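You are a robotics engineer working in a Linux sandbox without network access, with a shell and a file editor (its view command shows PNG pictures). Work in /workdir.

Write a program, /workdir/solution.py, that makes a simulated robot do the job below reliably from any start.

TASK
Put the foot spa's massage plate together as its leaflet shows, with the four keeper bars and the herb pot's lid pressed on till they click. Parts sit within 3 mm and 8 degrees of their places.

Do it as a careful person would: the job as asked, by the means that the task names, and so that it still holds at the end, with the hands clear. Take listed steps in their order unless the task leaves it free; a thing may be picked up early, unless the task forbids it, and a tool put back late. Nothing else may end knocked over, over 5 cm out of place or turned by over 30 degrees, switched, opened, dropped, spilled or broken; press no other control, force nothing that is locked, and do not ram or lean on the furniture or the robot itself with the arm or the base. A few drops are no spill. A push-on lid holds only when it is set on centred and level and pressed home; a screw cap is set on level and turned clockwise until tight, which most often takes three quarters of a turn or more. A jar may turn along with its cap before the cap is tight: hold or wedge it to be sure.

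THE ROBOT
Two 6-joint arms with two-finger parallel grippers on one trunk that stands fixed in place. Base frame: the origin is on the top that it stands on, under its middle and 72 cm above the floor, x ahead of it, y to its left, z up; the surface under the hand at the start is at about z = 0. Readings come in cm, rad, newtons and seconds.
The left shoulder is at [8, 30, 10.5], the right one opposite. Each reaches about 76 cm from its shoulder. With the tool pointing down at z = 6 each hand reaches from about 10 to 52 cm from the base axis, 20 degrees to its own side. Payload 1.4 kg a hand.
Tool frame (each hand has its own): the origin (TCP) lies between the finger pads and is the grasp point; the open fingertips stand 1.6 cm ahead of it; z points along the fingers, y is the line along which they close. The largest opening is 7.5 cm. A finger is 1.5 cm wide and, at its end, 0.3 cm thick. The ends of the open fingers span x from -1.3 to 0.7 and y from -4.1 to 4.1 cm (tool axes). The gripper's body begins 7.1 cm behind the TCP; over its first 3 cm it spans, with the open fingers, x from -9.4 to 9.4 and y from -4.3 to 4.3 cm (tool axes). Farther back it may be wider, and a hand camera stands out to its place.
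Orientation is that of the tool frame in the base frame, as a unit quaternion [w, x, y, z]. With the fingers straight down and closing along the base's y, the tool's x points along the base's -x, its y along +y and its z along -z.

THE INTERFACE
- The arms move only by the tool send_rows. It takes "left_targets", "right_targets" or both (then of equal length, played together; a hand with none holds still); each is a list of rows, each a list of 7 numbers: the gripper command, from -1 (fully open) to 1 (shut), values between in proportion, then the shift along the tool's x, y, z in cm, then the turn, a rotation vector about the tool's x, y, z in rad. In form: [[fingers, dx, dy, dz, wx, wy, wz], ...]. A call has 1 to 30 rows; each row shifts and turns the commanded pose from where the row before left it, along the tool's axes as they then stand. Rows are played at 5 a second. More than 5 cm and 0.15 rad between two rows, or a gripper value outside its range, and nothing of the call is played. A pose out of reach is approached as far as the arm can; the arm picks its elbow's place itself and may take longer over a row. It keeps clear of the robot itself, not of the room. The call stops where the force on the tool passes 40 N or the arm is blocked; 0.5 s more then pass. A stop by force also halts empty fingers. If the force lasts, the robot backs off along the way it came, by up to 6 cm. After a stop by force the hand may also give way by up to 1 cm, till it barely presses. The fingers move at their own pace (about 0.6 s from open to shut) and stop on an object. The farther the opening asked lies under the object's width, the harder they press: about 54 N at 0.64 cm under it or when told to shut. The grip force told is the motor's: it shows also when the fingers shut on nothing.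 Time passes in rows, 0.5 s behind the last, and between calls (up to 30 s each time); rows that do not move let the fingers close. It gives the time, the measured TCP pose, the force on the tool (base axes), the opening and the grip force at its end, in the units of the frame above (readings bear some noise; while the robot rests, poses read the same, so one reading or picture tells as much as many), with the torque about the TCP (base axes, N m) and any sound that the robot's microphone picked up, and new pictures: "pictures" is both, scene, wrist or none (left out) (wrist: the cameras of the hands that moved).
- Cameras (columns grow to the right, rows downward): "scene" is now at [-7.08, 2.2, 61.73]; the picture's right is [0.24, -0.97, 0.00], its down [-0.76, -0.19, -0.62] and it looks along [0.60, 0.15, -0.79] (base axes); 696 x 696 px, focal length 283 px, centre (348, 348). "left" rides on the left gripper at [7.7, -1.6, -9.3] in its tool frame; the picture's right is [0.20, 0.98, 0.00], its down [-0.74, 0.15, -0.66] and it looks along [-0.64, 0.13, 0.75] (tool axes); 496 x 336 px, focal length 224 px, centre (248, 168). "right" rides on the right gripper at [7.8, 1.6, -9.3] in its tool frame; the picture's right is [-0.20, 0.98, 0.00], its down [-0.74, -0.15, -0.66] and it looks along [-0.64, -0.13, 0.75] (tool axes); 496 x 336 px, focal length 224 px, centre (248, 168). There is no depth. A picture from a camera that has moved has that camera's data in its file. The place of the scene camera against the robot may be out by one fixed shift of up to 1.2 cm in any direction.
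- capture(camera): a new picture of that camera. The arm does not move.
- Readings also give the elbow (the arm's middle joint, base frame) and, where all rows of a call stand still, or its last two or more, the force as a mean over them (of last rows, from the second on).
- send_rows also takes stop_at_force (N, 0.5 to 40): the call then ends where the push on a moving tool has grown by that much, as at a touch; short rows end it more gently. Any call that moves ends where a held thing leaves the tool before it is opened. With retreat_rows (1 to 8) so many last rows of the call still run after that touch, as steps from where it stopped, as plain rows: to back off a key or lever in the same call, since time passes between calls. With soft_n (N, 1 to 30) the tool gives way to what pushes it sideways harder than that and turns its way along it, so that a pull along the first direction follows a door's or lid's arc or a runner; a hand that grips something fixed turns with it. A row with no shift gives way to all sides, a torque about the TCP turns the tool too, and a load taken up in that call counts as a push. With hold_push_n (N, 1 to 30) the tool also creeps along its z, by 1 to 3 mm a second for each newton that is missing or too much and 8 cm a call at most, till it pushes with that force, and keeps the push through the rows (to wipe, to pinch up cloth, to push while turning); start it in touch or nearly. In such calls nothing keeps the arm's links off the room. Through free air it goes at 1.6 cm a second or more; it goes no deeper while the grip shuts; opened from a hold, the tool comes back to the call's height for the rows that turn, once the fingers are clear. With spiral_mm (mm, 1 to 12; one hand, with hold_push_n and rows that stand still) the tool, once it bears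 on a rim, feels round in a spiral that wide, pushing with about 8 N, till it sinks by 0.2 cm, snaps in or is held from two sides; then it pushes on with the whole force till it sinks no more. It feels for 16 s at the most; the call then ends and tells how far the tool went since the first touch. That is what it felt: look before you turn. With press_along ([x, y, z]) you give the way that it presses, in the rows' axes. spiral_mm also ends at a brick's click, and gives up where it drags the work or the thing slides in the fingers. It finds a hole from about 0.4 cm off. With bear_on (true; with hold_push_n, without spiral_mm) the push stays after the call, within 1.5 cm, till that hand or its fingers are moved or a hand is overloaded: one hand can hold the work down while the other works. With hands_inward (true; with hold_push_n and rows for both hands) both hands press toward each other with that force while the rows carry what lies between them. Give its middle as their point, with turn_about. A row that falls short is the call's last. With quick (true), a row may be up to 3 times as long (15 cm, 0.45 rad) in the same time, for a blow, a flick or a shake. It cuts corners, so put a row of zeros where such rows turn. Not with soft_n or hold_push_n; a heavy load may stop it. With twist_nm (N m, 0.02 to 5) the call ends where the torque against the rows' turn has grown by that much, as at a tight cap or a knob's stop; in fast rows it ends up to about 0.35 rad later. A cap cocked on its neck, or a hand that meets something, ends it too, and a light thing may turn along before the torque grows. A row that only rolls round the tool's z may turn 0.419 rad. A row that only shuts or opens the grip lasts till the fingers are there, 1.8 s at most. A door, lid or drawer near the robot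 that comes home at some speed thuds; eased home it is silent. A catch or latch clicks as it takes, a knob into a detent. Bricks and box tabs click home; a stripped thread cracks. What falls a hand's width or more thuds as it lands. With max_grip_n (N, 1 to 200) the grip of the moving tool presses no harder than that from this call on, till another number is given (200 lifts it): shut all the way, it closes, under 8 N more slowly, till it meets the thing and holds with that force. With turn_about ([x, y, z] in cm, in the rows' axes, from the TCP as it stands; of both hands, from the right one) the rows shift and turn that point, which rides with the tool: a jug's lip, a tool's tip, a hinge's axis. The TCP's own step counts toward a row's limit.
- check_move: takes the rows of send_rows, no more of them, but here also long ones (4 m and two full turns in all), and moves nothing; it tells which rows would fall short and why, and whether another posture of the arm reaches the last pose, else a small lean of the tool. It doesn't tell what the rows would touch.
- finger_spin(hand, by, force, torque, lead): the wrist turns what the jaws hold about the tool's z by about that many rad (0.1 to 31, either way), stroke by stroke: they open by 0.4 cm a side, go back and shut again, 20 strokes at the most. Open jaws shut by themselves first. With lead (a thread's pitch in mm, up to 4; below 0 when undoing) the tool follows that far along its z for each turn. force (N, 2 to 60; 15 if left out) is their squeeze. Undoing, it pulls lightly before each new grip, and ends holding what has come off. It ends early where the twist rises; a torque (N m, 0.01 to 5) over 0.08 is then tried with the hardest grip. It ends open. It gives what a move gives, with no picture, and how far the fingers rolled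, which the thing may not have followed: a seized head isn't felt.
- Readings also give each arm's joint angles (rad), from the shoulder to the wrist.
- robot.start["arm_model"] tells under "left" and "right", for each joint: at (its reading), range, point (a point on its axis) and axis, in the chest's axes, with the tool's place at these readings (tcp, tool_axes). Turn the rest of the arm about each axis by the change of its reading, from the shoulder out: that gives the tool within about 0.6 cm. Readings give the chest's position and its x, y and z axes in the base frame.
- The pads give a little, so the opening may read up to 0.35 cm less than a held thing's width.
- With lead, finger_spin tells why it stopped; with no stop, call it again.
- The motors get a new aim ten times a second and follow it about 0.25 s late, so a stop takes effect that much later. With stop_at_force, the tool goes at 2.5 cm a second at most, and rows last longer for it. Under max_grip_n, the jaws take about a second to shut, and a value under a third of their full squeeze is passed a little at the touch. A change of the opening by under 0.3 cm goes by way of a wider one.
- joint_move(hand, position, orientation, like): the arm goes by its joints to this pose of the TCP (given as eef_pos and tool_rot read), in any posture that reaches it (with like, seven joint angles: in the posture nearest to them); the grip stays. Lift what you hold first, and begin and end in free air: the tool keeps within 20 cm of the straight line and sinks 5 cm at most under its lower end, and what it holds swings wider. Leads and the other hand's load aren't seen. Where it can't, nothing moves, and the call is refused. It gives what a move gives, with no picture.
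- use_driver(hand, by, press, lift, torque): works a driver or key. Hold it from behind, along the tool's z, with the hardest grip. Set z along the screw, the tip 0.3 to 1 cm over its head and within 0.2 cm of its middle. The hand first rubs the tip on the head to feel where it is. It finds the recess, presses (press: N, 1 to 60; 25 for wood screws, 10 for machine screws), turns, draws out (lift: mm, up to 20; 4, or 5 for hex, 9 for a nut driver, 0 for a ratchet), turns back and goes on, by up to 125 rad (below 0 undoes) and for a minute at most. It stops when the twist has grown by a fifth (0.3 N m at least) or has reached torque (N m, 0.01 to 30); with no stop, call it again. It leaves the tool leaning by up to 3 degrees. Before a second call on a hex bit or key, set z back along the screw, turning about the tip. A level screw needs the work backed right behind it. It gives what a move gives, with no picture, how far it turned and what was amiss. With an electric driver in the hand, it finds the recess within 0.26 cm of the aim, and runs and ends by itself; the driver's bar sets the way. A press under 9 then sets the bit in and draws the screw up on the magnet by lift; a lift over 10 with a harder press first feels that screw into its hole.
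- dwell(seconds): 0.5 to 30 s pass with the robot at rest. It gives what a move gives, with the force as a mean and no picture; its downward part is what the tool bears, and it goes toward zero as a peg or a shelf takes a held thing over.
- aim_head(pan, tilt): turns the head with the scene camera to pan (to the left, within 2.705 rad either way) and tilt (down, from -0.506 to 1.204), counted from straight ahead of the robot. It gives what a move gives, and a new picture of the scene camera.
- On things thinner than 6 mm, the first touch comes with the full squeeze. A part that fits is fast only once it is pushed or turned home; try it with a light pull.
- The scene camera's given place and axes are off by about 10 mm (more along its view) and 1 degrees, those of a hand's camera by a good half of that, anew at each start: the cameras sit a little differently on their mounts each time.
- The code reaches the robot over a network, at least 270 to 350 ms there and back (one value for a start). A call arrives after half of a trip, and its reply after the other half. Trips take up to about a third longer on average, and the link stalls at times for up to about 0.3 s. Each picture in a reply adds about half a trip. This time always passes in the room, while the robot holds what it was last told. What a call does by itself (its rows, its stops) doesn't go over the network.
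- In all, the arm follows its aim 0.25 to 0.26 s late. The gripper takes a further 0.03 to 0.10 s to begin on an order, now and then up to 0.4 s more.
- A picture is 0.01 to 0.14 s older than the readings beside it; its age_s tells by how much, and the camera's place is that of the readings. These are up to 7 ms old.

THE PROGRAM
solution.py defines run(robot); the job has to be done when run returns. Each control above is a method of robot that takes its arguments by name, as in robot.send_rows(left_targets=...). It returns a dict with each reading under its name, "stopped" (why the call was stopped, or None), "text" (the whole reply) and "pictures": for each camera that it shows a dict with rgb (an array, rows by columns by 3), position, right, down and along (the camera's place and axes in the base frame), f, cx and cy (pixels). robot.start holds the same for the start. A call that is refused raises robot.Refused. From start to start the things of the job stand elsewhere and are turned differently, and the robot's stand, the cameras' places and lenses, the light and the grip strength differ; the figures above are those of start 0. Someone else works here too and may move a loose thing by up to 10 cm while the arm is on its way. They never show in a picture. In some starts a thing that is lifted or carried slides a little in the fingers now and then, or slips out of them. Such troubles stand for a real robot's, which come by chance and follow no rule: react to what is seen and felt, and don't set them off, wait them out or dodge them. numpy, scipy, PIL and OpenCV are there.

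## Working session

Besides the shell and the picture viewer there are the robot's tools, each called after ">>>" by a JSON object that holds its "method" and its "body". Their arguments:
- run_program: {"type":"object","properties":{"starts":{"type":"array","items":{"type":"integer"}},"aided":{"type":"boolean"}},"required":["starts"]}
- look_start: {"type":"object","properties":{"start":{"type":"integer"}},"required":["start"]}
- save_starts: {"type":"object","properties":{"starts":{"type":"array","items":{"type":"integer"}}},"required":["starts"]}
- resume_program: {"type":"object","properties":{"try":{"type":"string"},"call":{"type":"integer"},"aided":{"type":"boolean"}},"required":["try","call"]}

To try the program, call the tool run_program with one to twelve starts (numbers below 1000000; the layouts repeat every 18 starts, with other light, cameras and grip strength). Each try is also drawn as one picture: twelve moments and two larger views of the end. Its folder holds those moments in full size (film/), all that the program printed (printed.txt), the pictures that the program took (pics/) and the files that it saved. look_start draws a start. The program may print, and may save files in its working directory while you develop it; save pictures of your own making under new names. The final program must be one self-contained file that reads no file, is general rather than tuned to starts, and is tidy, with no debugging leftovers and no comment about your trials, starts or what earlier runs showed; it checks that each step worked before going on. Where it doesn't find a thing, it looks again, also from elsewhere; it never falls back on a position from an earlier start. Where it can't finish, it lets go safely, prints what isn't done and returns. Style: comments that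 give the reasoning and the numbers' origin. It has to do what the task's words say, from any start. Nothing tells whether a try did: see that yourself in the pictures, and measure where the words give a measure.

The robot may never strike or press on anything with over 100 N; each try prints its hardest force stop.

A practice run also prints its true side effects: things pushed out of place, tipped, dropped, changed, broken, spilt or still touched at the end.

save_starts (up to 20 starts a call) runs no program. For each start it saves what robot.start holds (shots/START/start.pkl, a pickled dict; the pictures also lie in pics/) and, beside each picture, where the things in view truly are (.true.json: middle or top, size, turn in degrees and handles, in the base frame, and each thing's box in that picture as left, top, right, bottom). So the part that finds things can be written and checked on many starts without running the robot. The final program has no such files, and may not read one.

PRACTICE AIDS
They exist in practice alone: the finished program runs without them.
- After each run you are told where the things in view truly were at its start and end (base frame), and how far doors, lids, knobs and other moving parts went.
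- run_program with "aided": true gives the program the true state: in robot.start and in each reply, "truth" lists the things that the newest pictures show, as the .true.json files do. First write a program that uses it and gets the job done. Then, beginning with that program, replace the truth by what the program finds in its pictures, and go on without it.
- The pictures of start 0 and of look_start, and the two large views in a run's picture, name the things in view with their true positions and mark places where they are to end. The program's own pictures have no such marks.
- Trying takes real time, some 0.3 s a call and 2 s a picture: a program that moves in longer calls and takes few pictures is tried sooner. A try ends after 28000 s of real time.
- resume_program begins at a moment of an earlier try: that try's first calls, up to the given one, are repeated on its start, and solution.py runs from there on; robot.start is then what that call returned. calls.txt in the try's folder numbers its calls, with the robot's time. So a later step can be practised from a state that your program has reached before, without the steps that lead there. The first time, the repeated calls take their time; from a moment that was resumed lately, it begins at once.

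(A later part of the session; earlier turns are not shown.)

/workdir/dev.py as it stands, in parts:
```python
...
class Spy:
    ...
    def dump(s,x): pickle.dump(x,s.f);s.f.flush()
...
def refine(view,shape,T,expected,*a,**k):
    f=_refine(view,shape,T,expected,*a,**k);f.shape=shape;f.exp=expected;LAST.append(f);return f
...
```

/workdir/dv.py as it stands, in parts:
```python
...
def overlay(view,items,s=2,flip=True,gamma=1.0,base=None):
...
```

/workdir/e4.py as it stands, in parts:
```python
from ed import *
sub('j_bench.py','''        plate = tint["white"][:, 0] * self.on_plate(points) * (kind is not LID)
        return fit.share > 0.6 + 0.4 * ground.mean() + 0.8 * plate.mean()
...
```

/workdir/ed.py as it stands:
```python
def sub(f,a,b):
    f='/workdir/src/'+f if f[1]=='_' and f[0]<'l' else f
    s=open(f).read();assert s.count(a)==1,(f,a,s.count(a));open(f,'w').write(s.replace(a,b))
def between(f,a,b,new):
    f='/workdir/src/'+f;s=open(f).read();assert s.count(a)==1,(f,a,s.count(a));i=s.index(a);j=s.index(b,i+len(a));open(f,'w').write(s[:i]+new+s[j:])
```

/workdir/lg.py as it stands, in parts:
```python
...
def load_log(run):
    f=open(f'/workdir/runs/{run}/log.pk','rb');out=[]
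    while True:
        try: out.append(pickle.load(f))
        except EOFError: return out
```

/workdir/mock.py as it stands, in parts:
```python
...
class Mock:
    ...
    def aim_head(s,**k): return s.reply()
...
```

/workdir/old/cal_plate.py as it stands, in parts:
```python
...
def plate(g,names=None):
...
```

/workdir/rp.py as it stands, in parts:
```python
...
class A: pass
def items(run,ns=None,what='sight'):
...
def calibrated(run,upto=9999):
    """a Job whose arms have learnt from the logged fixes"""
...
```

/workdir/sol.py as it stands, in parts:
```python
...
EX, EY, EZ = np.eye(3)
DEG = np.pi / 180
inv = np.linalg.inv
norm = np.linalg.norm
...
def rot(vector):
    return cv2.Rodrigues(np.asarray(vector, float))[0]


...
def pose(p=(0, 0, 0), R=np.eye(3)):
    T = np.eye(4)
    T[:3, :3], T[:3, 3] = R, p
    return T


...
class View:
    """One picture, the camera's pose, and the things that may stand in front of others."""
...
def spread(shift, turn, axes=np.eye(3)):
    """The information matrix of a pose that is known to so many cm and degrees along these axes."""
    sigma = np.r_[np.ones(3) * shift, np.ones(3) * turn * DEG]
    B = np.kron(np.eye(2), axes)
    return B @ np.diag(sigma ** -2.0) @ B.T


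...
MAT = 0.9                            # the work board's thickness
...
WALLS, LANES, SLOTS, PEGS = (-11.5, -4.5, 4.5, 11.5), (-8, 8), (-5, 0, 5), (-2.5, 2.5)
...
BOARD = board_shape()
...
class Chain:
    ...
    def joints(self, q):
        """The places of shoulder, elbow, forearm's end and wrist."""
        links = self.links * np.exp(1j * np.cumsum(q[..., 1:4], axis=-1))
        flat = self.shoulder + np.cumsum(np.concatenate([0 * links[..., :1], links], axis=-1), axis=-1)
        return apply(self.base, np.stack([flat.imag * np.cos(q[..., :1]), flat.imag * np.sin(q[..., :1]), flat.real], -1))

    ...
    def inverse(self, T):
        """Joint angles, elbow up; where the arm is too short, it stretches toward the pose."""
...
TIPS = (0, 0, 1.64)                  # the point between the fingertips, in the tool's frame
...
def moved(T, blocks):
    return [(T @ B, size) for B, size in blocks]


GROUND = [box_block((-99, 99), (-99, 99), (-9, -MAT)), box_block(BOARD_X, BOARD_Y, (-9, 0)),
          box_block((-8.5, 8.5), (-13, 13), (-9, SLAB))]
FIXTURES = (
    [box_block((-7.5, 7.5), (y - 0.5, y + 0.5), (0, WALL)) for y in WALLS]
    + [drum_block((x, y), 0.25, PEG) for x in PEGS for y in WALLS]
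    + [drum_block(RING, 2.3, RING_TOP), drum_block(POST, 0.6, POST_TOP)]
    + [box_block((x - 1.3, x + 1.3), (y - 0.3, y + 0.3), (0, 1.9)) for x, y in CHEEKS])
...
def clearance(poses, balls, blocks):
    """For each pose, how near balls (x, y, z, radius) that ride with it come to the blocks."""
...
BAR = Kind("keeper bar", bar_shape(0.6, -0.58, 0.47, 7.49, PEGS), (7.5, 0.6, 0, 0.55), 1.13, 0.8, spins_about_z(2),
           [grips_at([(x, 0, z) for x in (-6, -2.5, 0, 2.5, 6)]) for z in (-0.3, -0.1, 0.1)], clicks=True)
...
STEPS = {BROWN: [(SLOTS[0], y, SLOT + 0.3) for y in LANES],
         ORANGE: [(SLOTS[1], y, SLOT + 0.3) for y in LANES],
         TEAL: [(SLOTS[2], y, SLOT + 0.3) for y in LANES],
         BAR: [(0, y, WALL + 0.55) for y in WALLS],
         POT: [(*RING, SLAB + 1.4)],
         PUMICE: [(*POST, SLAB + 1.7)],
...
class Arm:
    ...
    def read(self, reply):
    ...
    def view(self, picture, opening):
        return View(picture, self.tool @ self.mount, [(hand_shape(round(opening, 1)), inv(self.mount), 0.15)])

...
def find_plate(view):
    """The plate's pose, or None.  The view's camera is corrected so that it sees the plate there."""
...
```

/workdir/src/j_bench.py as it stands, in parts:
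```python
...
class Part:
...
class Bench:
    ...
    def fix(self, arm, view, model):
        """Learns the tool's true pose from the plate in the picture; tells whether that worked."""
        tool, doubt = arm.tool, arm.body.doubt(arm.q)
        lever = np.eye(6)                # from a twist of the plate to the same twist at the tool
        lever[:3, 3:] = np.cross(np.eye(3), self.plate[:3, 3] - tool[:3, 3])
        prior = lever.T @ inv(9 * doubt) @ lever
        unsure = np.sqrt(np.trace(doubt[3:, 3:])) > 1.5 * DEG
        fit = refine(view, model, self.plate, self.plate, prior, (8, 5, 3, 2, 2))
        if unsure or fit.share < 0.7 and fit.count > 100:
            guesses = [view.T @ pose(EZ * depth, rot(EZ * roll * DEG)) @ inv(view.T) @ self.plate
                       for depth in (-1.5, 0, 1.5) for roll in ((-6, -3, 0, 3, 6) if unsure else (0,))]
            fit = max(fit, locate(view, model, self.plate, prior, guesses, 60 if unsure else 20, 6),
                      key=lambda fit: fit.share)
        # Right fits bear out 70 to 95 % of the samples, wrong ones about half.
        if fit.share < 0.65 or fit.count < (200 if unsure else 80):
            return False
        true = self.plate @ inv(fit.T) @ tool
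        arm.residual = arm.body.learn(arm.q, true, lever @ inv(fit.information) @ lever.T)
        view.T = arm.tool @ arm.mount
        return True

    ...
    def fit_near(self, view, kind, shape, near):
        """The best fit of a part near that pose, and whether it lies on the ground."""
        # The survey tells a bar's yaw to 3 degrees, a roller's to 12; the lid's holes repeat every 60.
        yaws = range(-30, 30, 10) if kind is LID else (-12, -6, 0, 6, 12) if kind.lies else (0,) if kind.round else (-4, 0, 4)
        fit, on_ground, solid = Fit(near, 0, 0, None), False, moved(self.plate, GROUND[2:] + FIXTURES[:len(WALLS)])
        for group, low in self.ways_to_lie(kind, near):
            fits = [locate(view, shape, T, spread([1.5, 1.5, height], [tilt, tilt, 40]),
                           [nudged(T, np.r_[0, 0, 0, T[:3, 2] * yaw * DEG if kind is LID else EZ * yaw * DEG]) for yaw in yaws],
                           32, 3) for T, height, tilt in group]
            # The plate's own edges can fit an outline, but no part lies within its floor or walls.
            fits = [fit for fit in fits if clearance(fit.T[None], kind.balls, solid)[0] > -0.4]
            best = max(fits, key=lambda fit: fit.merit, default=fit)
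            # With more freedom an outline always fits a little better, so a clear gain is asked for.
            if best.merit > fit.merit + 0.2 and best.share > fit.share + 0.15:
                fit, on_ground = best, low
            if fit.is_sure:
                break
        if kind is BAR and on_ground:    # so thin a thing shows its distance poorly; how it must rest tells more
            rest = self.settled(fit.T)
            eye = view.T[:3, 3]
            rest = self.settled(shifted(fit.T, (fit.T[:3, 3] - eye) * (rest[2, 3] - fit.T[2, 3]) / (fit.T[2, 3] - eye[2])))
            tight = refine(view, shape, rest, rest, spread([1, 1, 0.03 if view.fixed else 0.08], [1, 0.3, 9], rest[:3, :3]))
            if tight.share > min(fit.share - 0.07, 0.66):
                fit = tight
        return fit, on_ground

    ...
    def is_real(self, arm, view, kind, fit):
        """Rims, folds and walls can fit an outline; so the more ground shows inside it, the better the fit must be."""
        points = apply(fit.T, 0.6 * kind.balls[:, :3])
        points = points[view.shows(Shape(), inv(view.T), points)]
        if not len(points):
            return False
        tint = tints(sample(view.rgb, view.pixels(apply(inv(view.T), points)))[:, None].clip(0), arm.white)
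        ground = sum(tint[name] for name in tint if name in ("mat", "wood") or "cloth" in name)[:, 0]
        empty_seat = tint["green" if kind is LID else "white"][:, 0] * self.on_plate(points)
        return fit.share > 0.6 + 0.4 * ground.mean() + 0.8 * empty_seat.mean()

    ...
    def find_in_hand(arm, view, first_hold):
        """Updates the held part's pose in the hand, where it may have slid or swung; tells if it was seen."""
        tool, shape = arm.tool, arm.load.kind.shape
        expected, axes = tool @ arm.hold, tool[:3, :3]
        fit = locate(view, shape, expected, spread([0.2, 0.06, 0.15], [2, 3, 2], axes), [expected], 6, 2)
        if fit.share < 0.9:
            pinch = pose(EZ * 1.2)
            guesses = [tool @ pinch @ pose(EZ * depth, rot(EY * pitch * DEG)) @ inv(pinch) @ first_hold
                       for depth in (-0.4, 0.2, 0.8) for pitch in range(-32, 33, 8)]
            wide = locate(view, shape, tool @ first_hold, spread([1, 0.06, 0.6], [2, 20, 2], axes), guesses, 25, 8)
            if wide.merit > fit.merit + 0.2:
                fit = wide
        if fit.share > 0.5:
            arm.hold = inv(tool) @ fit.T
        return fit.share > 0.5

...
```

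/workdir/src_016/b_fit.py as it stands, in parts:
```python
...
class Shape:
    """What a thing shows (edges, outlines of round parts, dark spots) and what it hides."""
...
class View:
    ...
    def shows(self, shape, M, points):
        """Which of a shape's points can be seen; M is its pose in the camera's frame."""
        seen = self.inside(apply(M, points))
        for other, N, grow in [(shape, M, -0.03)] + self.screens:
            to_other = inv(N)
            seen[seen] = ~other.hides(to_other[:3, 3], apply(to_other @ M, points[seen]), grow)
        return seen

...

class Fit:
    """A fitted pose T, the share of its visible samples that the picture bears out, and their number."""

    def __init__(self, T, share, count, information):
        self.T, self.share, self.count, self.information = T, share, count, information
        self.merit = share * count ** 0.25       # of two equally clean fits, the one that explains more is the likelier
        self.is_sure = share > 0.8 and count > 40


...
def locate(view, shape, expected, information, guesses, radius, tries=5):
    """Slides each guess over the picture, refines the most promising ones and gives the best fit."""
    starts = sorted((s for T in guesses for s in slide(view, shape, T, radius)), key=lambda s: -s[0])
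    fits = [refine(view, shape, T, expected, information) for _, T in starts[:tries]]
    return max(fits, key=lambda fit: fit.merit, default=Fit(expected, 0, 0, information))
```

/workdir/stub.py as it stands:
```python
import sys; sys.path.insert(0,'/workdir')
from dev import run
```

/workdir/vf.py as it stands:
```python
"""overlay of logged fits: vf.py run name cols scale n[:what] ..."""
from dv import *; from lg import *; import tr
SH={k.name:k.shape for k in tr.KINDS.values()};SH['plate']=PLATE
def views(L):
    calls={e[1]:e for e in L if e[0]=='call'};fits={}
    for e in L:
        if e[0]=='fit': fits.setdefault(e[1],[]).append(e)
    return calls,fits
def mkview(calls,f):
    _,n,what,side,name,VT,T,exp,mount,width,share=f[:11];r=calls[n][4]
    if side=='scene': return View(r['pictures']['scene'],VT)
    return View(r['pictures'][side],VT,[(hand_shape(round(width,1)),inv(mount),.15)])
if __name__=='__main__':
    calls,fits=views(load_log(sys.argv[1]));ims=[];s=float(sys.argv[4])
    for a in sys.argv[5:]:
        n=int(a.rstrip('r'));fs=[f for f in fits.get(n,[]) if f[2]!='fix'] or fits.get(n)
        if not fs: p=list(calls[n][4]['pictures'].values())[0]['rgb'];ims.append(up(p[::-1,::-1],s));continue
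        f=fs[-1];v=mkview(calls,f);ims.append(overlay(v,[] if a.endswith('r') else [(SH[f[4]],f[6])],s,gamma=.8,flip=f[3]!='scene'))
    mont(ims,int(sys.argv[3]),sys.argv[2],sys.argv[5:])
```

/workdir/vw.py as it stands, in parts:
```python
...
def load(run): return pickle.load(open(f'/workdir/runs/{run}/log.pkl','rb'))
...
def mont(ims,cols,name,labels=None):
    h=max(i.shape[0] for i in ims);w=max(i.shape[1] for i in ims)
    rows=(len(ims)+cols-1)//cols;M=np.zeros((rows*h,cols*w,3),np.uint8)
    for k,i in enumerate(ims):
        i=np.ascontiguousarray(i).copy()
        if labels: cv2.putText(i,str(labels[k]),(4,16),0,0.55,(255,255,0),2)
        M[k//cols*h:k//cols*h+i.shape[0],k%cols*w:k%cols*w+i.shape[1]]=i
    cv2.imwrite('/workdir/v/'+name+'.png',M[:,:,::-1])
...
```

View /workdir/v/a.png

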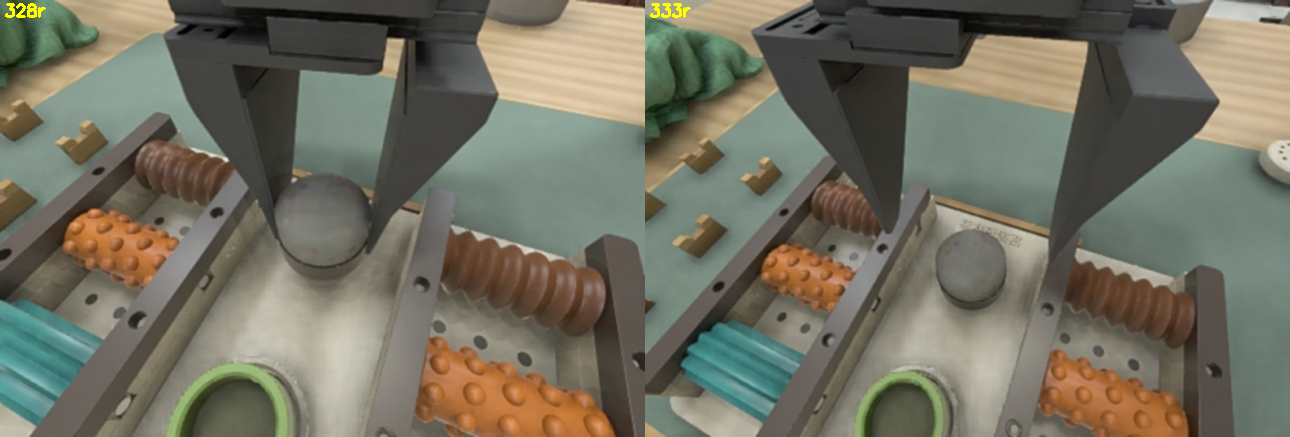

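```bash
cd /workdir; cat > st11.py <<'E'
from rp import *
for run in sys.argv[1:]:
    L=load_log(run);calls,fits=views(L);sc=next(e for e in L if e[0]=='call' and e[2]=='aim_head');P=find_plate(View(sc[4]['pictures']['scene']));last=None
    for n in sorted(fits):
        hs=[f for f in fits[n] if f[2]=='hand' and f[4]=='keeper bar']
        if not hs: continue
        f=hs[0];tr_=calls[n][4].get('truth',[]);tp=[t for t in tr_ if t['name']=='massage plate'];bs=[t for t in tr_ if t['name']=='keeper bar']
        if not tp or not bs or f[6][2,3]>6.3: continue
        sh=P[:3,3]-[*tp[0]['centre'][:2],MAT];t=min(bs,key=lambda t:norm(np.array(t['centre'])+sh-f[6][:3,3]));e=(f[6][:3,3]-sh-t['centre'])*10
        tool=f[5]@inv(f[8]);H=inv(tool)@f[6];g=inv(H);al=(g@np.r_[TIPS,1])[0]*np.sign(g[0,0]);pitch=np.arcsin(H[2,0]*np.sign(H[0,0]))/DEG
        v=mkview(calls,f);ft=refine(v,BAR.shape,f[6],f[6],spread([1,.06,.6],[2,20,2],tool[:3,:3]),(2,));C=inv(ft.information);sg=np.sqrt(np.diag(C))
        s=f'{run} {n} at {al:.1f} pitch {pitch:.0f} err {e[0]:.1f} {e[1]:.1f} {e[2]:.1f} tilt {t.get("tilt",0)} sig {sg[0]*10:.1f} {sg[4]/DEG:.1f} share {f[10]:.2f}/{ft.count}'
        print(s,'***'*int(abs(e[0])>1.8 or t.get('tilt',0)>2))
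E
(python3 st11.py 018_start48 018_start47 018_start46 018_start45 018_start44 015_start26 015_start31 > /tmp/a.txt & python3 st11.py 014_start8 014_start10 014_start12 014_start14 014_start0 015_start35 013_start15 013_start16 > /tmp/b.txt; wait); cat /tmp/a.txt /tmp/b.txt | sed 's/_start/_/' | awk '{k=sprintf("%.0f",$4/2.5); n[k]++; e[k]+=$8*$8; s[k]+=$14; if($0~/\*\*\*/ || $4>1) print} END{for(k in n) print "at",k*2.5,n[k],sqrt(e[k]/n[k]),s[k]/n[k]}'; grep -h -B1 'pop' runs/01[3-8]*/notes.txt | grep -v '^--' | cut -c1-90 | paste - - | sed 's/  */ /g' | cut -c1-140
```

```text
018_48 221 at 2.6 pitch -7 err -0.0 0.3 0.6 tilt 0 sig 0.5 2.4 share 0.90/52 
018_48 241 at 1.8 pitch -28 err -6.9 0.4 0.1 tilt 5 sig 1.0 0.9 share 0.93/54 ***
018_48 253 at 1.8 pitch -33 err -6.8 0.2 0.3 tilt 3 sig 1.1 0.7 share 0.89/53 ***
018_48 262 at 1.6 pitch -36 err -6.3 -0.0 0.2 tilt 3 sig 1.0 0.6 share 0.93/54 ***
018_48 376 at 2.6 pitch -14 err -0.4 0.9 0.3 tilt 1 sig 0.9 2.0 share 0.84/52 
014_8 156 at -2.5 pitch -14 err -2.0 -0.3 0.1 tilt 1 sig 0.7 0.5 share 0.93/82 ***
014_8 178 at -2.6 pitch -14 err 1.8 -0.1 0.4 tilt 1 sig 0.8 0.7 share 0.88/79 ***
014_8 234 at 2.6 pitch -14 err -0.7 -0.0 0.2 tilt 1 sig 1.0 0.9 share 0.77/69 
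014_12 186 at 2.5 pitch -6 err -0.6 0.1 0.6 tilt 1 sig 0.5 2.2 share 1.00/51 
014_12 212 at -2.4 pitch -7 err 2.0 0.6 -0.6 tilt 1 sig 0.7 0.7 share 0.83/79 ***
014_12 334 at 2.4 pitch -24 err 0.8 -0.2 0.2 tilt 1 sig 1.0 1.1 share 0.98/48 
014_14 217 at 2.6 pitch -13 err -0.0 0.2 1.4 tilt 1 sig 1.4 1.9 share 0.98/50 
014_14 281 at 2.6 pitch -6 err 0.5 0.2 0.4 tilt 1 sig 1.3 2.4 share 0.99/48 
014_0 172 at -2.5 pitch -13 err -2.1 -0.3 1.1 tilt 1 sig 0.6 0.6 share 0.91/69 ***
014_0 214 at -2.4 pitch -20 err 2.4 0.5 0.4 tilt 1 sig 0.8 0.5 share 0.97/77 ***
014_0 255 at 2.7 pitch -14 err 0.8 -0.4 -0.3 tilt 1 sig 1.0 1.8 share 0.82/45 
015_35 238 at 2.8 pitch -21 err -0.2 -0.1 0.1 tilt 0 sig 1.3 1.3 share 1.00/57 
013_15 196 at -2.4 pitch -7 err 2.1 0.0 -0.7 tilt 1 sig 0.6 0.6 share 0.95/80 ***
013_15 241 at 2.4 pitch -14 err -0.6 0.4 0.0 tilt 1 sig 0.7 0.7 share 0.94/71 
013_15 280 at 2.5 pitch -14 err -1.1 0.3 0.5 tilt 0 sig 1.3 1.9 share 0.95/42 
013_16 260 at 2.5 pitch -14 err -0.4 0.2 0.6 tilt 0 sig 0.7 0.8 share 0.95/63 
at -2.5 25 1.19833 0.66
at 2.5 15 3.0315 0.98
 lowered in 1 (0.4 -1.1 -1.1 | 0.3 -0.4 -0.2) [4.7, 0.7, 8.7] True	 [200 t512.8] heard: pop
 lowered in 1 (0.4 0.3 -0.1 | -0.0 -0.3 0.1) [4.4, 0.9, 7.6] True	 [177 t443.0] heard: pop
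 lowered in 1 (0.4 -0.5 -0.5 | -0.0 -0.1 -0.2) [2.5, 2.4, 7.6] True	 [253 t613.7] heard: pop
 lowered in 2 (1.4 -0.0 -2.0 | -0.1 -0.5 0.2) [2.4, -2.8, 7.4] True	 [251 t594.8] heard: pop
 lowered in 2 (0.3 0.2 -1.2 | -0.3 -0.6 -0.2) [-0.3, 0.8, 6.8] True	 [218 t548.4] heard: pop
 lowered in 1 (0.1 -0.6 0.3 | 0.2 -0.4 -0.4) [2.2, 2.6, 10.4] True	 [193 t486.1] heard: pop
 lowered in 1 (0.1 0.7 0.1 | 0.3 -0.2 0.0) [2.5, 1.8, 9.7] True	 [224 t560.8] heard: pop
 lowered in 1 (0.2 -0.4 0.5 | 0.1 -0.4 0.1) [4.9, 1.6, 3.8] True	 [250 t633.5] heard: pop
 lowered in 3 (0.9 -0.3 -2.0 | 0.3 -0.6 0.4) [2.7, 0.3, 11.8] True	 [189 t530.6] heard: pop
 lowered in 1 (0.4 0.6 -1.2 | -0.1 -0.2 0.1) [2.9, -2.1, 4.8] True	 [281 t775.3] heard: pop
 lowered in 1 (0.8 1.7 -1.2 | 0.1 -0.3 0.1) [2.3, -5.6, 2.0] True	 [331 t913.9] heard: pop, pop, pop, popTraceback (most recent call last):
  File "/workdir/st11.py", line 9, in <module>
    sh=P[:3,3]-[*tp[0]['centre'][:2],MAT];t=min(bs,key=lambda t:norm(np.array(t['centre'])+sh-f[6][:3,3]));e=(f[6][:3,3]-sh-t['centre'])*10
       ~^^^^^^
TypeError: 'NoneType' object is not subscriptable
```

```bash
cd /workdir; cat > e5.py <<'E'
from ed import *
sub('b_fit.py','''class Fit:''','''def lever(T, point):
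    """The matrix that turns a twist of the pose T into the same twist taken at that point."""
    return np.block([[np.eye(3), np.cross(np.eye(3), T[:3, 3] - point)], [np.zeros((3, 3)), np.eye(3)]])


class Fit:''')
sub('j_bench.py','''        lever = np.eye(6)                # from a twist of the plate to the same twist at the tool
        lever[:3, 3:] = np.cross(np.eye(3), self.plate[:3, 3] - tool[:3, 3])
        prior = lever.T @ inv(9 * doubt) @ lever
''','''        to_tool = lever(self.plate, tool[:3, 3])
        prior = to_tool.T @ inv(9 * doubt) @ to_tool
''')
sub('j_bench.py','lever @ inv(fit.information) @ lever.T','to_tool @ inv(fit.information) @ to_tool.T')
between('j_bench.py','''        if fit.share < 0.9:
            pinch''','''        if fit.share > 0.5:''','''        # The picture tells depth poorly, so a slide is assumed only where a swing about the pinch won't do.
        pinch = tool @ pose(EZ * 1.2)
        for hold, slack, depths in ((arm.hold, [0.12, 0.06, 0.12], [0]), (first_hold, [1, 0.06, 0.6], [-0.4, 0.2, 0.8])):
            if fit.share < 0.9:
                T = tool @ hold
                guesses = [pinch @ pose(EZ * depth, rot(EY * pitch * DEG)) @ inv(pinch) @ T
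                           for depth in depths for pitch in range(-32, 33, 8)]
                to_pinch = lever(T, pinch[:3, 3])
                other = locate(view, shape, T, to_pinch.T @ spread(slack, [2, 20, 2], axes) @ to_pinch,
                               guesses, 6 + 8 * len(depths), 8)
                if other.merit > fit.merit + 0.2:
                    fit = other
''')
sub('j_bench.py','''        fit, on_ground, solid = Fit(near, 0, 0, None), False, moved(self.plate, GROUND[2:] + FIXTURES[:len(WALLS)])
''','''        fit, on_ground = Fit(near, 0, 0, None), False
        # The plate's own edges can fit an outline; but no part reaches far into its floor or walls,
        # and its core not at all.
        solid = moved(self.plate, GROUND[2:] + FIXTURES[:len(WALLS)])
        body = np.vstack([kind.balls - [0, 0, 0, 0.4], 0.3 * kind.balls])
''')
sub('j_bench.py','''            # The plate's own edges can fit an outline, but no part lies within its floor or walls.
            fits = [fit for fit in fits if clearance(fit.T[None], kind.balls, solid)[0] > -0.4]
''','''            fits = [fit for fit in fits if clearance(fit.T[None], body, solid)[0] > 0]
''')
sub('j_bench.py','''        points = points[view.shows(Shape(), inv(view.T), points)]
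        if not len(points):
            return False
        tint''','''        points = points[view.shows(Shape(), inv(view.T), points)]
        if len(points) < len(kind.balls) / 6:
            return False
        tint''')
E
python3 e5.py; python3 build.py; cat > st12.py <<'E'
from rp import *
for run in sys.argv[1:]:
    L=load_log(run);calls,fits=views(L);sc=next(e for e in L if e[0]=='call' and e[2]=='aim_head');P=find_plate(View(sc[4]['pictures']['scene']));prev=None;k=0
    for n in sorted(fits):
        hs=[f for f in fits[n] if f[2]=='hand']
        first=prev!='hand';prev=fits[n][-1][2]
        if not hs: continue
        f=hs[0];kind=next(k for k in STEPS if k.name==f[4]) if f[4]!='plate' else None
        if kind is None: continue
        v=mkview(calls,f);a=A();a.tool=f[5]@inv(f[8]);a.load=Part(kind,None)
        if first: H0=H=inv(a.tool)@f[7]
        a.hold=H;ok=Bench.find_in_hand(a,v,H0);H=a.hold;T=a.tool@H;k+=1
        tr_=calls[n][4].get('truth',[]);tp=[t for t in tr_ if t['name']=='massage plate'];bs=[t for t in tr_ if t['name'].split()[-2:]==kind.name.split()[-2:]]
        if not tp or not bs: continue
        sh=P[:3,3]-[*tp[0]['centre'][:2],MAT];t=min(bs,key=lambda t:norm(np.array(t['centre'])+sh-f[6][:3,3]));e0,e1=((X[:3,3]-sh-t['centre'])*10 for X in(f[6],T))
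        if norm(e0-e1)>1 or not ok: print(run,n,kind.name,'first' if first else '',ok,'old',e0.round(1),'new',e1.round(1))
    print(run,k)
E
(python3 st12.py 018_start48 018_start47 018_start45 017_start38 > /tmp/a.txt 2>&1 & python3 st12.py 014_start8 014_start10 014_start12 014_start14 015_start35 > /tmp/b.txt 2>&1; wait); cat /tmp/a.txt /tmp/b.txt | tail -50
```

```text
014_start8 584 pumice disc  True old [ 1.6 -3.6 -4.4] new [-0.2 -0.4  0.3]
014_start8 589 pumice disc  True old [ 2.  -4.5 -4.8] new [ 0.2 -1.3 -0.4]
014_start8 594 pumice disc  True old [ 1.4 -5.2 -5.4] new [-0.5 -1.7 -0.8]
014_start8 596 pumice disc  True old [ 2.1 -3.6 -5.8] new [-0.1 -1.1 -0.7]
014_start8 599 pumice disc  True old [ 1.6 -3.7 -5.9] new [-0.5 -1.2 -0.7]
014_start8 605 pumice disc  True old [ 0.5 -3.6 -5.6] new [-0.2 -0.5 -0.4]
014_start8 608 pumice disc  True old [ 0.3 -3.7 -6. ] new [-0.3 -0.7 -1.1]
014_start8 628 pumice disc first True old [ 1.8 -4.5 -5.9] new [-0.3 -1.7 -1.1]
014_start8 631 pumice disc  True old [ 1.9 -3.8 -6.2] new [-0.4 -1.  -1.5]
014_start8 649 pumice disc first True old [ 2.9 -3.6 -6.1] new [ 0.1 -1.2 -1.2]
014_start8 652 pumice disc  True old [ 3.2 -4.  -5.5] new [ 0.3 -1.5 -0.7]
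014_start8 658 pumice disc  True old [ 1.9 -3.3 -5.5] new [-0.5 -0.7 -0.9]
014_start8 661 pumice disc  True old [ 1.6 -3.6 -5.3] new [ 2.4 -4.8 -7. ]
014_start8 666 pumice disc  True old [ 2.5 -4.3 -5.4] new [ 0.5 -1.1 -0.6]
014_start8 670 pumice disc  True old [ 2.4 -4.1 -5.7] new [ 0.7 -1.1 -1.1]
014_start8 688 pumice disc first True old [ 3.1 -3.2 -6. ] new [ 0.6 -1.1 -1.4]
014_start8 692 pumice disc  True old [ 3.8 -3.7 -5.4] new [ 5.8 -5.6 -8.9]
014_start8 708 pumice disc first True old [ 3.5 -2.9 -5.8] new [ 0.6 -0.3 -0.5]
014_start8 713 pumice disc  True old [ 3.5 -3.7 -6.5] new [ 0.5 -1.  -1.5]
014_start8 78
014_start10 72 orange roller first True old [ 0.2 -1.  -0.6] new [-0.  -0.3  0.2]
014_start10 76 orange roller  True old [ 0.8 -1.4 -1.6] new [ 0.5 -0.3 -0.5]
014_start10 96 orange roller first True old [ 1.   1.9 -2. ] new [ 0.4  0.9 -0.4]
014_start10 99 orange roller  True old [ 1.   1.8 -1.7] new [ 0.5  0.9 -0.2]
014_start10 147 teal roller  True old [-0.2  1.6 -2.3] new [-0.1  1.1 -1.4]
014_start10 283 pumice disc  True old [-0.1  0.9 -4. ] new [-0.1 -0.2  0.5]
014_start10 285 pumice disc  True old [-0.3  1.1 -3.9] new [-0.2  0.   0.2]
014_start10 287 pumice disc  True old [-0.2  1.2 -4.6] new [-0.1  0.   0.1]
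014_start10 34
014_start12 78 orange roller first True old [ 0.8 -1.5 -1.3] new [ 0.6 -0.7 -0.3]
014_start12 80 orange roller  True old [ 0.9 -2.1 -2.5] new [ 0.6 -1.  -1.1]
014_start12 99 orange roller first True old [-0.7  1.6 -0.9] new [-0.9  1.   0. ]
014_start12 102 orange roller  True old [ 0.2  2.1 -1.6] new [-0.1  1.3 -0.3]
014_start12 375 pumice disc first True old [ 0.4 -3.9 -4. ] new [-0.1  0.1  0.9]
014_start12 378 pumice disc  True old [ 0.5 -2.5 -3. ] new [-0.2  0.9  1.2]
014_start12 28
014_start14 77 orange roller  True old [ 1.9 -1.7 -1.7] new [ 1.6 -0.9 -0.7]
014_start14 98 orange roller first True old [-0.4  1.2 -0.3] new [-0.7  0.5  0.6]
014_start14 101 orange roller  True old [-0.6  1.4 -1.6] new [-1.   0.5 -0.2]
014_start14 150 teal roller  True old [ 1.5 -1.9 -1.2] new [ 1.2 -1.1 -0.3]
014_start14 321 pumice disc first True old [-1.3  2.4  2.7] new [-1.   0.7  0.6]
014_start14 324 pumice disc  True old [-0.1 -2.3 -4.9] new [-0.9  0.9 -0.2]
014_start14 326 pumice disc  True old [ 1.  -2.4 -4.7] new [-0.5  1.   0.1]
014_start14 329 pumice disc  True old [ 0.9 -3.6 -4.9] new [-0.6  0.1  0. ]
014_start14 336 pumice disc  True old [ 0.9 -3.2 -4.5] new [-0.6  0.5  0.3]
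014_start14 340 pumice disc  True old [ 0.9 -2.6 -4.8] new [-0.5  0.5  0.4]
014_start14 357 pumice disc first True old [ 2.3 -2.5 -4.7] new [ 2.9 -3.4 -6.4]
014_start14 361 pumice disc  True old [ 2.  -2.6 -4.4] new [-0.7  0.4 -0.1]
014_start14 32
015_start35 26
```

```bash
cd /workdir; cat /tmp/a.txt; sed -n '/def ways_to_lie/,/def sight/p' src/j_bench.py | grep -n "solid\|body"
```

```text
018_start48 155 teal roller first True old [ 1.7  1.  -0.2] new [ 1.6  1.7 -1. ]
018_start48 236 keeper bar first True old [-6.6 -0.4  1.4] new [ 0.3 -0.3 -0.3]
018_start48 238 keeper bar  True old [-6.7  0.1  0.9] new [-0.3  0.2  0.7]
018_start48 241 keeper bar  True old [-6.9  0.4  0.1] new [-0.3  0.5  0. ]
018_start48 250 keeper bar  True old [-6.9  0.4  0.8] new [-0.1  0.2 -0.4]
018_start48 253 keeper bar  True old [-6.8  0.2  0.3] new [-0.1  0.  -0.2]
018_start48 259 keeper bar  True old [-5.9 -0.2  0.4] new [ 1.1 -0.2 -0.2]
018_start48 262 keeper bar  True old [-6.3 -0.   0.2] new [ 0.9 -0.1 -0.2]
018_start48 34
Traceback (most recent call last):
  File "/workdir/st12.py", line 15, in <module>
    sh=P[:3,3]-[*tp[0]['centre'][:2],MAT];t=min(bs,key=lambda t:norm(np.array(t['centre'])+sh-f[6][:3,3]));e0,e1=((X[:3,3]-sh-t['centre'])*10 for X in(f[6],T))
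       ~^^^^^^
TypeError: 'NoneType' object is not subscriptable
44:        solid = moved(self.plate, GROUND[2:] + FIXTURES[:len(WALLS)])
45:        body = np.vstack([kind.balls - [0, 0, 0, 0.4], 0.3 * kind.balls])
50:            fits = [fit for fit in fits if clearance(fit.T[None], body, solid)[0] > 0]
```

```bash
cd /workdir; cat > t4.py <<'E'
from rp import *
L=load_log('018_start48');calls,fits=views(L);r=calls[342];print(r[4]['text'][:700]);J,_,_=calibrated('018_start48',341);arm=J.arms[1];arm.read(calls[341][4]);T=arm.reading
for i,row in enumerate(r[3]['right_targets'][:14]):
    T=T@pose(row[1:4],rot(np.array(row[4:])));print(i+1,np.round(row,2),T[:3,3].round(1),(arm.body.inverse(T)).round(2))
arm.read(r[4]);print(arm.q.round(2),arm.body.joints(arm.q).round(1),J.bench.plate[:3,3])
L=load_log('018_start47');ims=[]
for e in L:
    if e[0]=='call' and e[2]=='aim_head':
        v=View(e[4]['pictures']['scene']);import sol;o=sol.refine;R=[]
        sol.refine=lambda *a,**k:(R.append(o(*a,**k)),R[-1])[1];P=find_plate(v);sol.refine=o;print(e[3],R[-1].share,R[-1].count,P is None);ims.append(overlay(View(e[4]['pictures']['scene']),[(BOARD,R[-1].T)],1,flip=False)[150:520])
mont(ims,2,'a',['a']*len(ims))
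E
python3 t4.py
```

```text
t: 956.0
left_eef_pos: [17.87, 54.37, 13.51]
left_tool_rot: [0.027, -0.541, 0.84, 0.024]
left_force: [0.4, -0.5, 0.5]
left_moment: [0.02, -0.02, 0.02]
left_gripper_width: 0.0
left_gripper_force: 43.1
left_joint angles: [-1.114, 0.098, 0.0, 1.672, 1.299, 1.585, 0.031]
left_elbow: [8.06, 33.99, 37.0]
right_eef_pos: [50.98, -14.44, 11.51]
right_tool_rot: [0.151, 0.066, 0.984, 0.064]
right_force: [-4.2, 1.9, -2.2]
right_moment: [0.02, 0.02, 0.03]
right_gripper_width: 7.47
right_gripper_force: 0.0
right_joint angles: [0.29, 0.691, 0.0, 0.934, 1.189, 1.557, 0.426]
right_elbow: [23.85, -24.86, 30.93]
right joints allow a turn about the tool's z of: [1.571, -2.618]
the right forearm leant on somethi
1 [-1. -0.  0.  0.  0. -0. -0.] [48.2 -0.3 10.8] [0.56 0.84 0.72 1.2  1.55 0.53]
2 [-1.   -1.07 -2.74 -0.57  0.02 -0.    0.03] [49.3 -3.1 11.1] [0.51 0.81 0.75 1.2  1.55 0.51]
3 [-1.   -0.98 -2.74 -0.56  0.02 -0.    0.03] [50.1 -6.  11.4] [0.45 0.79 0.79 1.2  1.55 0.5 ]
4 [-1.   -0.89 -2.73 -0.54  0.02 -0.    0.03] [50.8 -8.8 11.7] [0.4  0.76 0.82 1.21 1.55 0.48]
5 [-1.   -0.81 -2.73 -0.53  0.02 -0.    0.03] [ 51.2 -11.7  11.9] [0.34 0.73 0.85 1.21 1.55 0.46]
6 [-1.   -0.72 -2.72 -0.51  0.02 -0.    0.03] [ 51.5 -14.5  12.2] [0.28 0.71 0.89 1.21 1.56 0.44]
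7 [-1.   -0.63 -2.7  -0.5   0.02 -0.    0.03] [ 51.6 -17.3  12.4] [0.23 0.68 0.92 1.21 1.56 0.42]
8 [-1.   -0.54 -2.69 -0.48  0.02 -0.    0.03] [ 51.5 -20.1  12.6] [0.17 0.65 0.95 1.21 1.56 0.4 ]
9 [-1.   -0.46 -2.67 -0.47  0.02  0.    0.03] [ 51.2 -22.8  12.8] [0.12 0.62 0.99 1.22 1.56 0.39]
10 [-1.   -0.37 -2.64 -0.45  0.02  0.    0.03] [ 50.8 -25.5  13. ] [0.06 0.6  1.02 1.22 1.56 0.37]
11 [-1.   -0.29 -2.62 -0.43  0.02  0.    0.03] [ 50.2 -28.   13.2] [0.01 0.57 1.05 1.22 1.56 0.35]
12 [-1.   -0.21 -2.59 -0.41  0.02  0.    0.03] [ 49.4 -30.6  13.4] [-0.05  0.55  1.09  1.22  1.57  0.33]
13 [-1.   -0.12 -2.56 -0.39  0.02  0.    0.04] [ 48.5 -33.   13.5] [-0.1   0.52  1.12  1.22  1.57  0.31]
14 [-1.   -0.05 -2.53 -0.37  0.02  0.    0.04] [ 47.4 -35.3  13.7] [-0.16  0.49  1.15  1.23  1.57  0.3 ]
[0.29 0.69 0.94 1.19 1.56 0.43] [[  7.9 -29.4  10.5]
 [ 24.  -24.6  30.9]
 [ 47.8 -17.5  35.5]
 [ 50.1 -16.9  28.5]] [39.182 -4.211  0.9  ]
{'pan': 0, 'tilt': 1} 0.5330512069869624 267 True
{'pan': 0.3, 'tilt': 0.9} 0.6795132607986692 267 False
```

View /workdir/v/a.png

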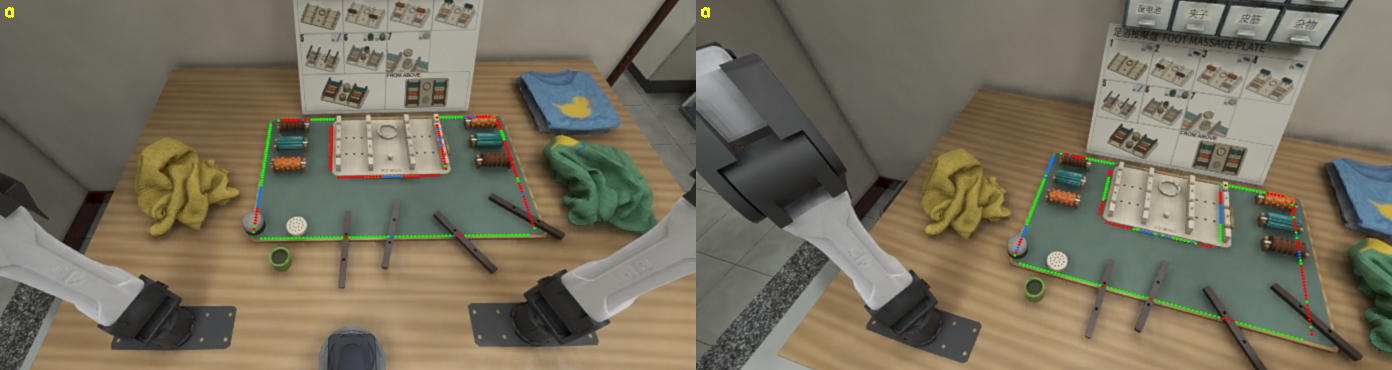

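```bash
cd /workdir; cat > t5.py <<'E'
from rp import *
L=load_log('018_start48');calls,fits=views(L);print(calls[342][4]['text'][600:]);print(calls[343][4]['text'][600:])
E
python3 t5.py; grep -h "leant\|blocked" runs/*/notes.txt runs/*/printed.txt | cut -c1-160 | sort | uniq -c; ls runs/018_start48/film; cat > solution.py <<'E'
import pickle
def run(robot):
    out=[]
    for pan,tilt in ((0,.45),(-.5,.3),(.5,.3),(0,.1)):
        out.append(robot.aim_head(pan=pan,tilt=tilt)['pictures']['scene'])
    pickle.dump((out,robot.start),open('v.pk','wb'))
E
```

```text
right joints allow a turn about the tool's z of: [1.571, -2.618]
the right forearm leant on something, up to 44 N
chest position: [0.0, -0.01, 10.49]
chest axes: [[1.0, -0.0003, 0.0], [0.0003, 1.0, -0.0001], [0.0, 0.0001, 1.0]]
head pan, tilt: [-0.002, 1.002]
hardest press of base, trunk or arm so far: 44 N
stops so far: 1
stopped in row 9 (right hand): the arm was blocked (forearm on something outside); the commanded pose is now the measured one
1, 0.691, 0.0, 0.934, 1.189, 1.557, 0.426]
right_elbow: [23.85, -24.86, 30.93]
right joints allow a turn about the tool's z of: [1.571, -2.618]
the right forearm leant on something, up to 9 N
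chest position: [0.0, -0.0, 10.49]
chest axes: [[1.0, 0.0, 0.0], [0.0, 1.0, -0.0001], [0.0, 0.0001, 1.0]]
head pan, tilt: [-0.002, 1.002]
hardest press of base, trunk or arm so far: 44 N
stops so far: 1
      1     [249 t620.5] stopped: stopped in row 30 (right hand): the arm was blocked (arm near the robot's body); the commanded pose is now the measured one
      1     [276 t675.0] stopped: stopped in row 15 (right hand): the arm was blocked (arm near the robot's body); the commanded pose is now the measured one
      1     [342 t956.0] stopped: stopped in row 9 (right hand): the arm was blocked (forearm on something outside); the commanded pose is now the measured one
      1     [415 t1041.6] stopped: stopped in row 19 (left hand): the arm was blocked; the commanded pose is now the measured one
      1 249 t620 >> trouble: stopped in row 30 (right hand): the arm was blocked (arm near the robot's body); the commanded pose is now the measured one
      1 276 t675 >> trouble: stopped in row 15 (right hand): the arm was blocked (arm near the robot's body); the commanded pose is now the measured one
      1 342 t956 >> trouble: stopped in row 9 (right hand): the arm was blocked (forearm on something outside); the commanded pose is now the measured one
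      1 415 t1042 >> trouble: stopped in row 19 (left hand): the arm was blocked; the commanded pose is now the measured one
      1 [249] trouble: stopped in row 30 (right hand): the arm was blocked (arm near the robot's body); the commanded pose is now the measured one
      1 [276] trouble: stopped in row 15 (right hand): the arm was blocked (arm near the robot's body); the commanded pose is now the measured one
      1 [342] trouble: stopped in row 9 (right hand): the arm was blocked (forearm on something outside); the commanded pose is now the measured one
      1 [415] trouble: stopped in row 19 (left hand): the arm was blocked; the commanded pose is now the measured one
00_0s.png
01_50s.png
02_87s.png
03_151s.png
04_244s.png
05_390s.png
06_542s.png
07_760s.png
08_897s.png
09_1032s.png
10_1150s.png
11_1354s.png
```

>>> {"method": "run_program", "body": {"starts": [48,47], "aided": true}}

```text
start 48: the program ran to its end; ended at 8 s after 4 calls; force stops 0; side effects: none; picture: runs/019_start48/film.png
truly, at the start (base frame, cm): ribbed brown roller middle [46.4, 18.5, 2.6], turned -90.0 degrees; ribbed brown roller middle [34.4, -26.5, 2.6], turned -90.0 degrees; knobbed orange roller middle [46.4, -26.5, 2.6], turned -90.0 degrees; knobbed orange roller middle [34.4, 18.5, 2.6], turned -90.0 degrees; fluted teal roller middle [40.4, 18.5, 2.6], turned -90.0 degrees; fluted teal roller middle [40.4, -26.5, 2.6], turned -90.0 degrees; pumice disc middle [45.4, 26.7, 2.2], turned 156.0 degrees; herb pot middle [19.2, 4.2, 2.3], turned -87.0 degrees; keeper bar middle [11.4, -8.3, 0.6], turned -152.0 degrees; keeper bar middle [26.5, 15.5, 1.5], turned -2.0 degrees; keeper bar middle [40.0, -34.0, 1.1], turned -80.0 degrees; keeper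 bar middle [10.6, 15.6, 0.6], turned -164.0 degrees; herb pot lid middle [28.8, -24.0, 1.7], turned -161.0 degrees; yellow t-shirt middle [29.6, 40.4, 3.0]; green t-shirt middle [28.9, -46.0, 2.6]; folded child's t-shirt middle [54.0, -49.0, 3.1], turned -89.0 degrees
truly, at the end (base frame, cm): ribbed brown roller middle [46.4, 18.5, 2.6], turned -90.0 degrees; ribbed brown roller middle [34.4, -26.5, 2.6], turned -90.0 degrees; knobbed orange roller middle [46.4, -26.5, 2.6], turned -90.0 degrees; fluted teal roller middle [40.4, 18.5, 2.6], turned -90.0 degrees; fluted teal roller middle [40.4, -26.5, 2.6], turned -90.0 degrees; pumice disc middle [45.4, 26.7, 2.2], turned 156.0 degrees; keeper bar middle [40.0, -34.0, 1.1], turned -80.0 degrees; yellow t-shirt middle [29.6, 40.4, 3.0]; green t-shirt middle [28.9, -46.0, 2.6]; folded child's t-shirt middle [54.0, -49.0, 3.1], turned -89.0 degrees; folded child's t-shirt middle [55.0, -48.6, 1.0], turned -91.0 degrees; massage plate middle [40.3, -4.0, 2.8], turned -90.0 degrees; massage work board middle [33.5, -4.0, 1.4], turned -90.0 degrees; massage leaflet middle [62.0, -4.0, 13.3], turned -90.0 degrees; odds and ends drawer middle [67.7, -18.8, 30.4], slid to 0.0 (shut 0.0, open 9.0); rubber bands drawer middle [67.7, -9.6, 30.4], slid to 0.0 (shut 0.0, open 9.0)
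truly, parts that move: odds and ends drawer slides from 0 (shut) to 90 (open) mm: 0 at the start, 0 to 0 on the way, 0 at the end; rubber bands drawer slides from 0 (shut) to 90 (open) mm: 0 at the start, 0 to 0 on the way, 0 at the end

start 47: the program ran to its end; ended at 8 s after 4 calls; force stops 0; side effects: none; picture: runs/019_start47/film.png
truly, at the start (base frame, cm): ribbed brown roller middle [51.4, 13.5, 2.6], turned -90.0 degrees; ribbed brown roller middle [39.4, -31.5, 2.6], turned -90.0 degrees; knobbed orange roller middle [51.4, -31.5, 2.6], turned -90.0 degrees; knobbed orange roller middle [39.4, 13.5, 2.6], turned -90.0 degrees; fluted teal roller middle [45.4, 13.5, 2.6], turned -90.0 degrees; fluted teal roller middle [45.4, -31.5, 2.6], turned -90.0 degrees; pumice disc middle [24.8, 19.0, 2.6], turned 104.0 degrees; herb pot middle [17.5, 13.0, 1.4], turned 50.0 degrees; keeper bar middle [26.0, -34.4, 1.5], turned -40.0 degrees; keeper bar middle [22.8, -7.9, 1.5], turned 76.0 degrees; keeper bar middle [20.7, -21.4, 1.4], turned 128.0 degrees; keeper bar middle [19.8, 1.1, 1.3], turned -95.0 degrees; herb pot lid middle [24.1, 10.5, 1.7], turned 58.0 degrees; yellow t-shirt middle [34.6, 35.4, 3.0]; massage plate middle [45.3, -9.0, 2.8], turned -90.0 degrees; massage work board middle [38.5, -9.0, 1.4], turned -90.0 degrees
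truly, at the end (base frame, cm): ribbed brown roller middle [51.4, 13.5, 2.6], turned -90.0 degrees; ribbed brown roller middle [39.4, -31.5, 2.6], turned -90.0 degrees; knobbed orange roller middle [51.4, -31.5, 2.6], turned -90.0 degrees; knobbed orange roller middle [39.4, 13.5, 2.6], turned -90.0 degrees; fluted teal roller middle [45.4, 13.5, 2.6], turned -90.0 degrees; fluted teal roller middle [45.4, -31.5, 2.6], turned -90.0 degrees; yellow t-shirt middle [34.6, 35.4, 3.0]; massage plate middle [45.3, -9.0, 2.8], turned -90.0 degrees; massage work board middle [38.5, -9.0, 1.4], turned -90.0 degrees; green t-shirt middle [33.9, -51.0, 2.6]; folded child's t-shirt middle [59.0, -54.0, 3.1], turned -89.0 degrees; folded child's t-shirt middle [60.0, -53.6, 1.0], turned -91.0 degrees; massage leaflet middle [67.0, -9.0, 13.3], turned -90.0 degrees; odds and ends drawer middle [72.7, -23.8, 30.4], slid to 0.0 (shut 0.0, open 9.0); rubber bands drawer middle [72.7, -14.6, 30.4], slid to 0.0 (shut 0.0, open 9.0); spare pegs drawer middle [72.7, -5.4, 30.4], slid to 0.0 (shut 0.0, open 9.0)
truly, parts that move: odds and ends drawer slides from 0 (shut) to 90 (open) mm: 0 at the start, 0 to 0 on the way, 0 at the end; rubber bands drawer slides from 0 (shut) to 90 (open) mm: 0 at the start, 0 to 0 on the way, 0 at the end; spare pegs drawer slides from 0 (shut) to 90 (open) mm: 0 at the start, 0 to 0 on the way, 0 at the end
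```

```bash
cd /workdir; cp stub.py solution.py; python3 - <<'E'
import pickle,cv2,numpy as np
o,st=pickle.load(open('runs/019_start48/v.pk','rb'));o2,_=pickle.load(open('runs/019_start47/v.pk','rb'))
cv2.imwrite('v/a.png',np.hstack([o[0]['rgb'],o2[3]['rgb']])[...,::-1])
print({k:v for k,v in o[0].items() if k!='rgb'})
E
```

```text
{'position': array([-4.37,  0.  , 66.55]), 'right': array([ 5.e-04, -1.e+00,  0.e+00]), 'down': array([-4.350e-01, -2.000e-04, -9.004e-01]), 'along': array([ 9.004e-01,  5.000e-04, -4.350e-01]), 'f': 300.0, 'cx': 348.0, 'cy': 348.0, 'age_s': 0.027}
```

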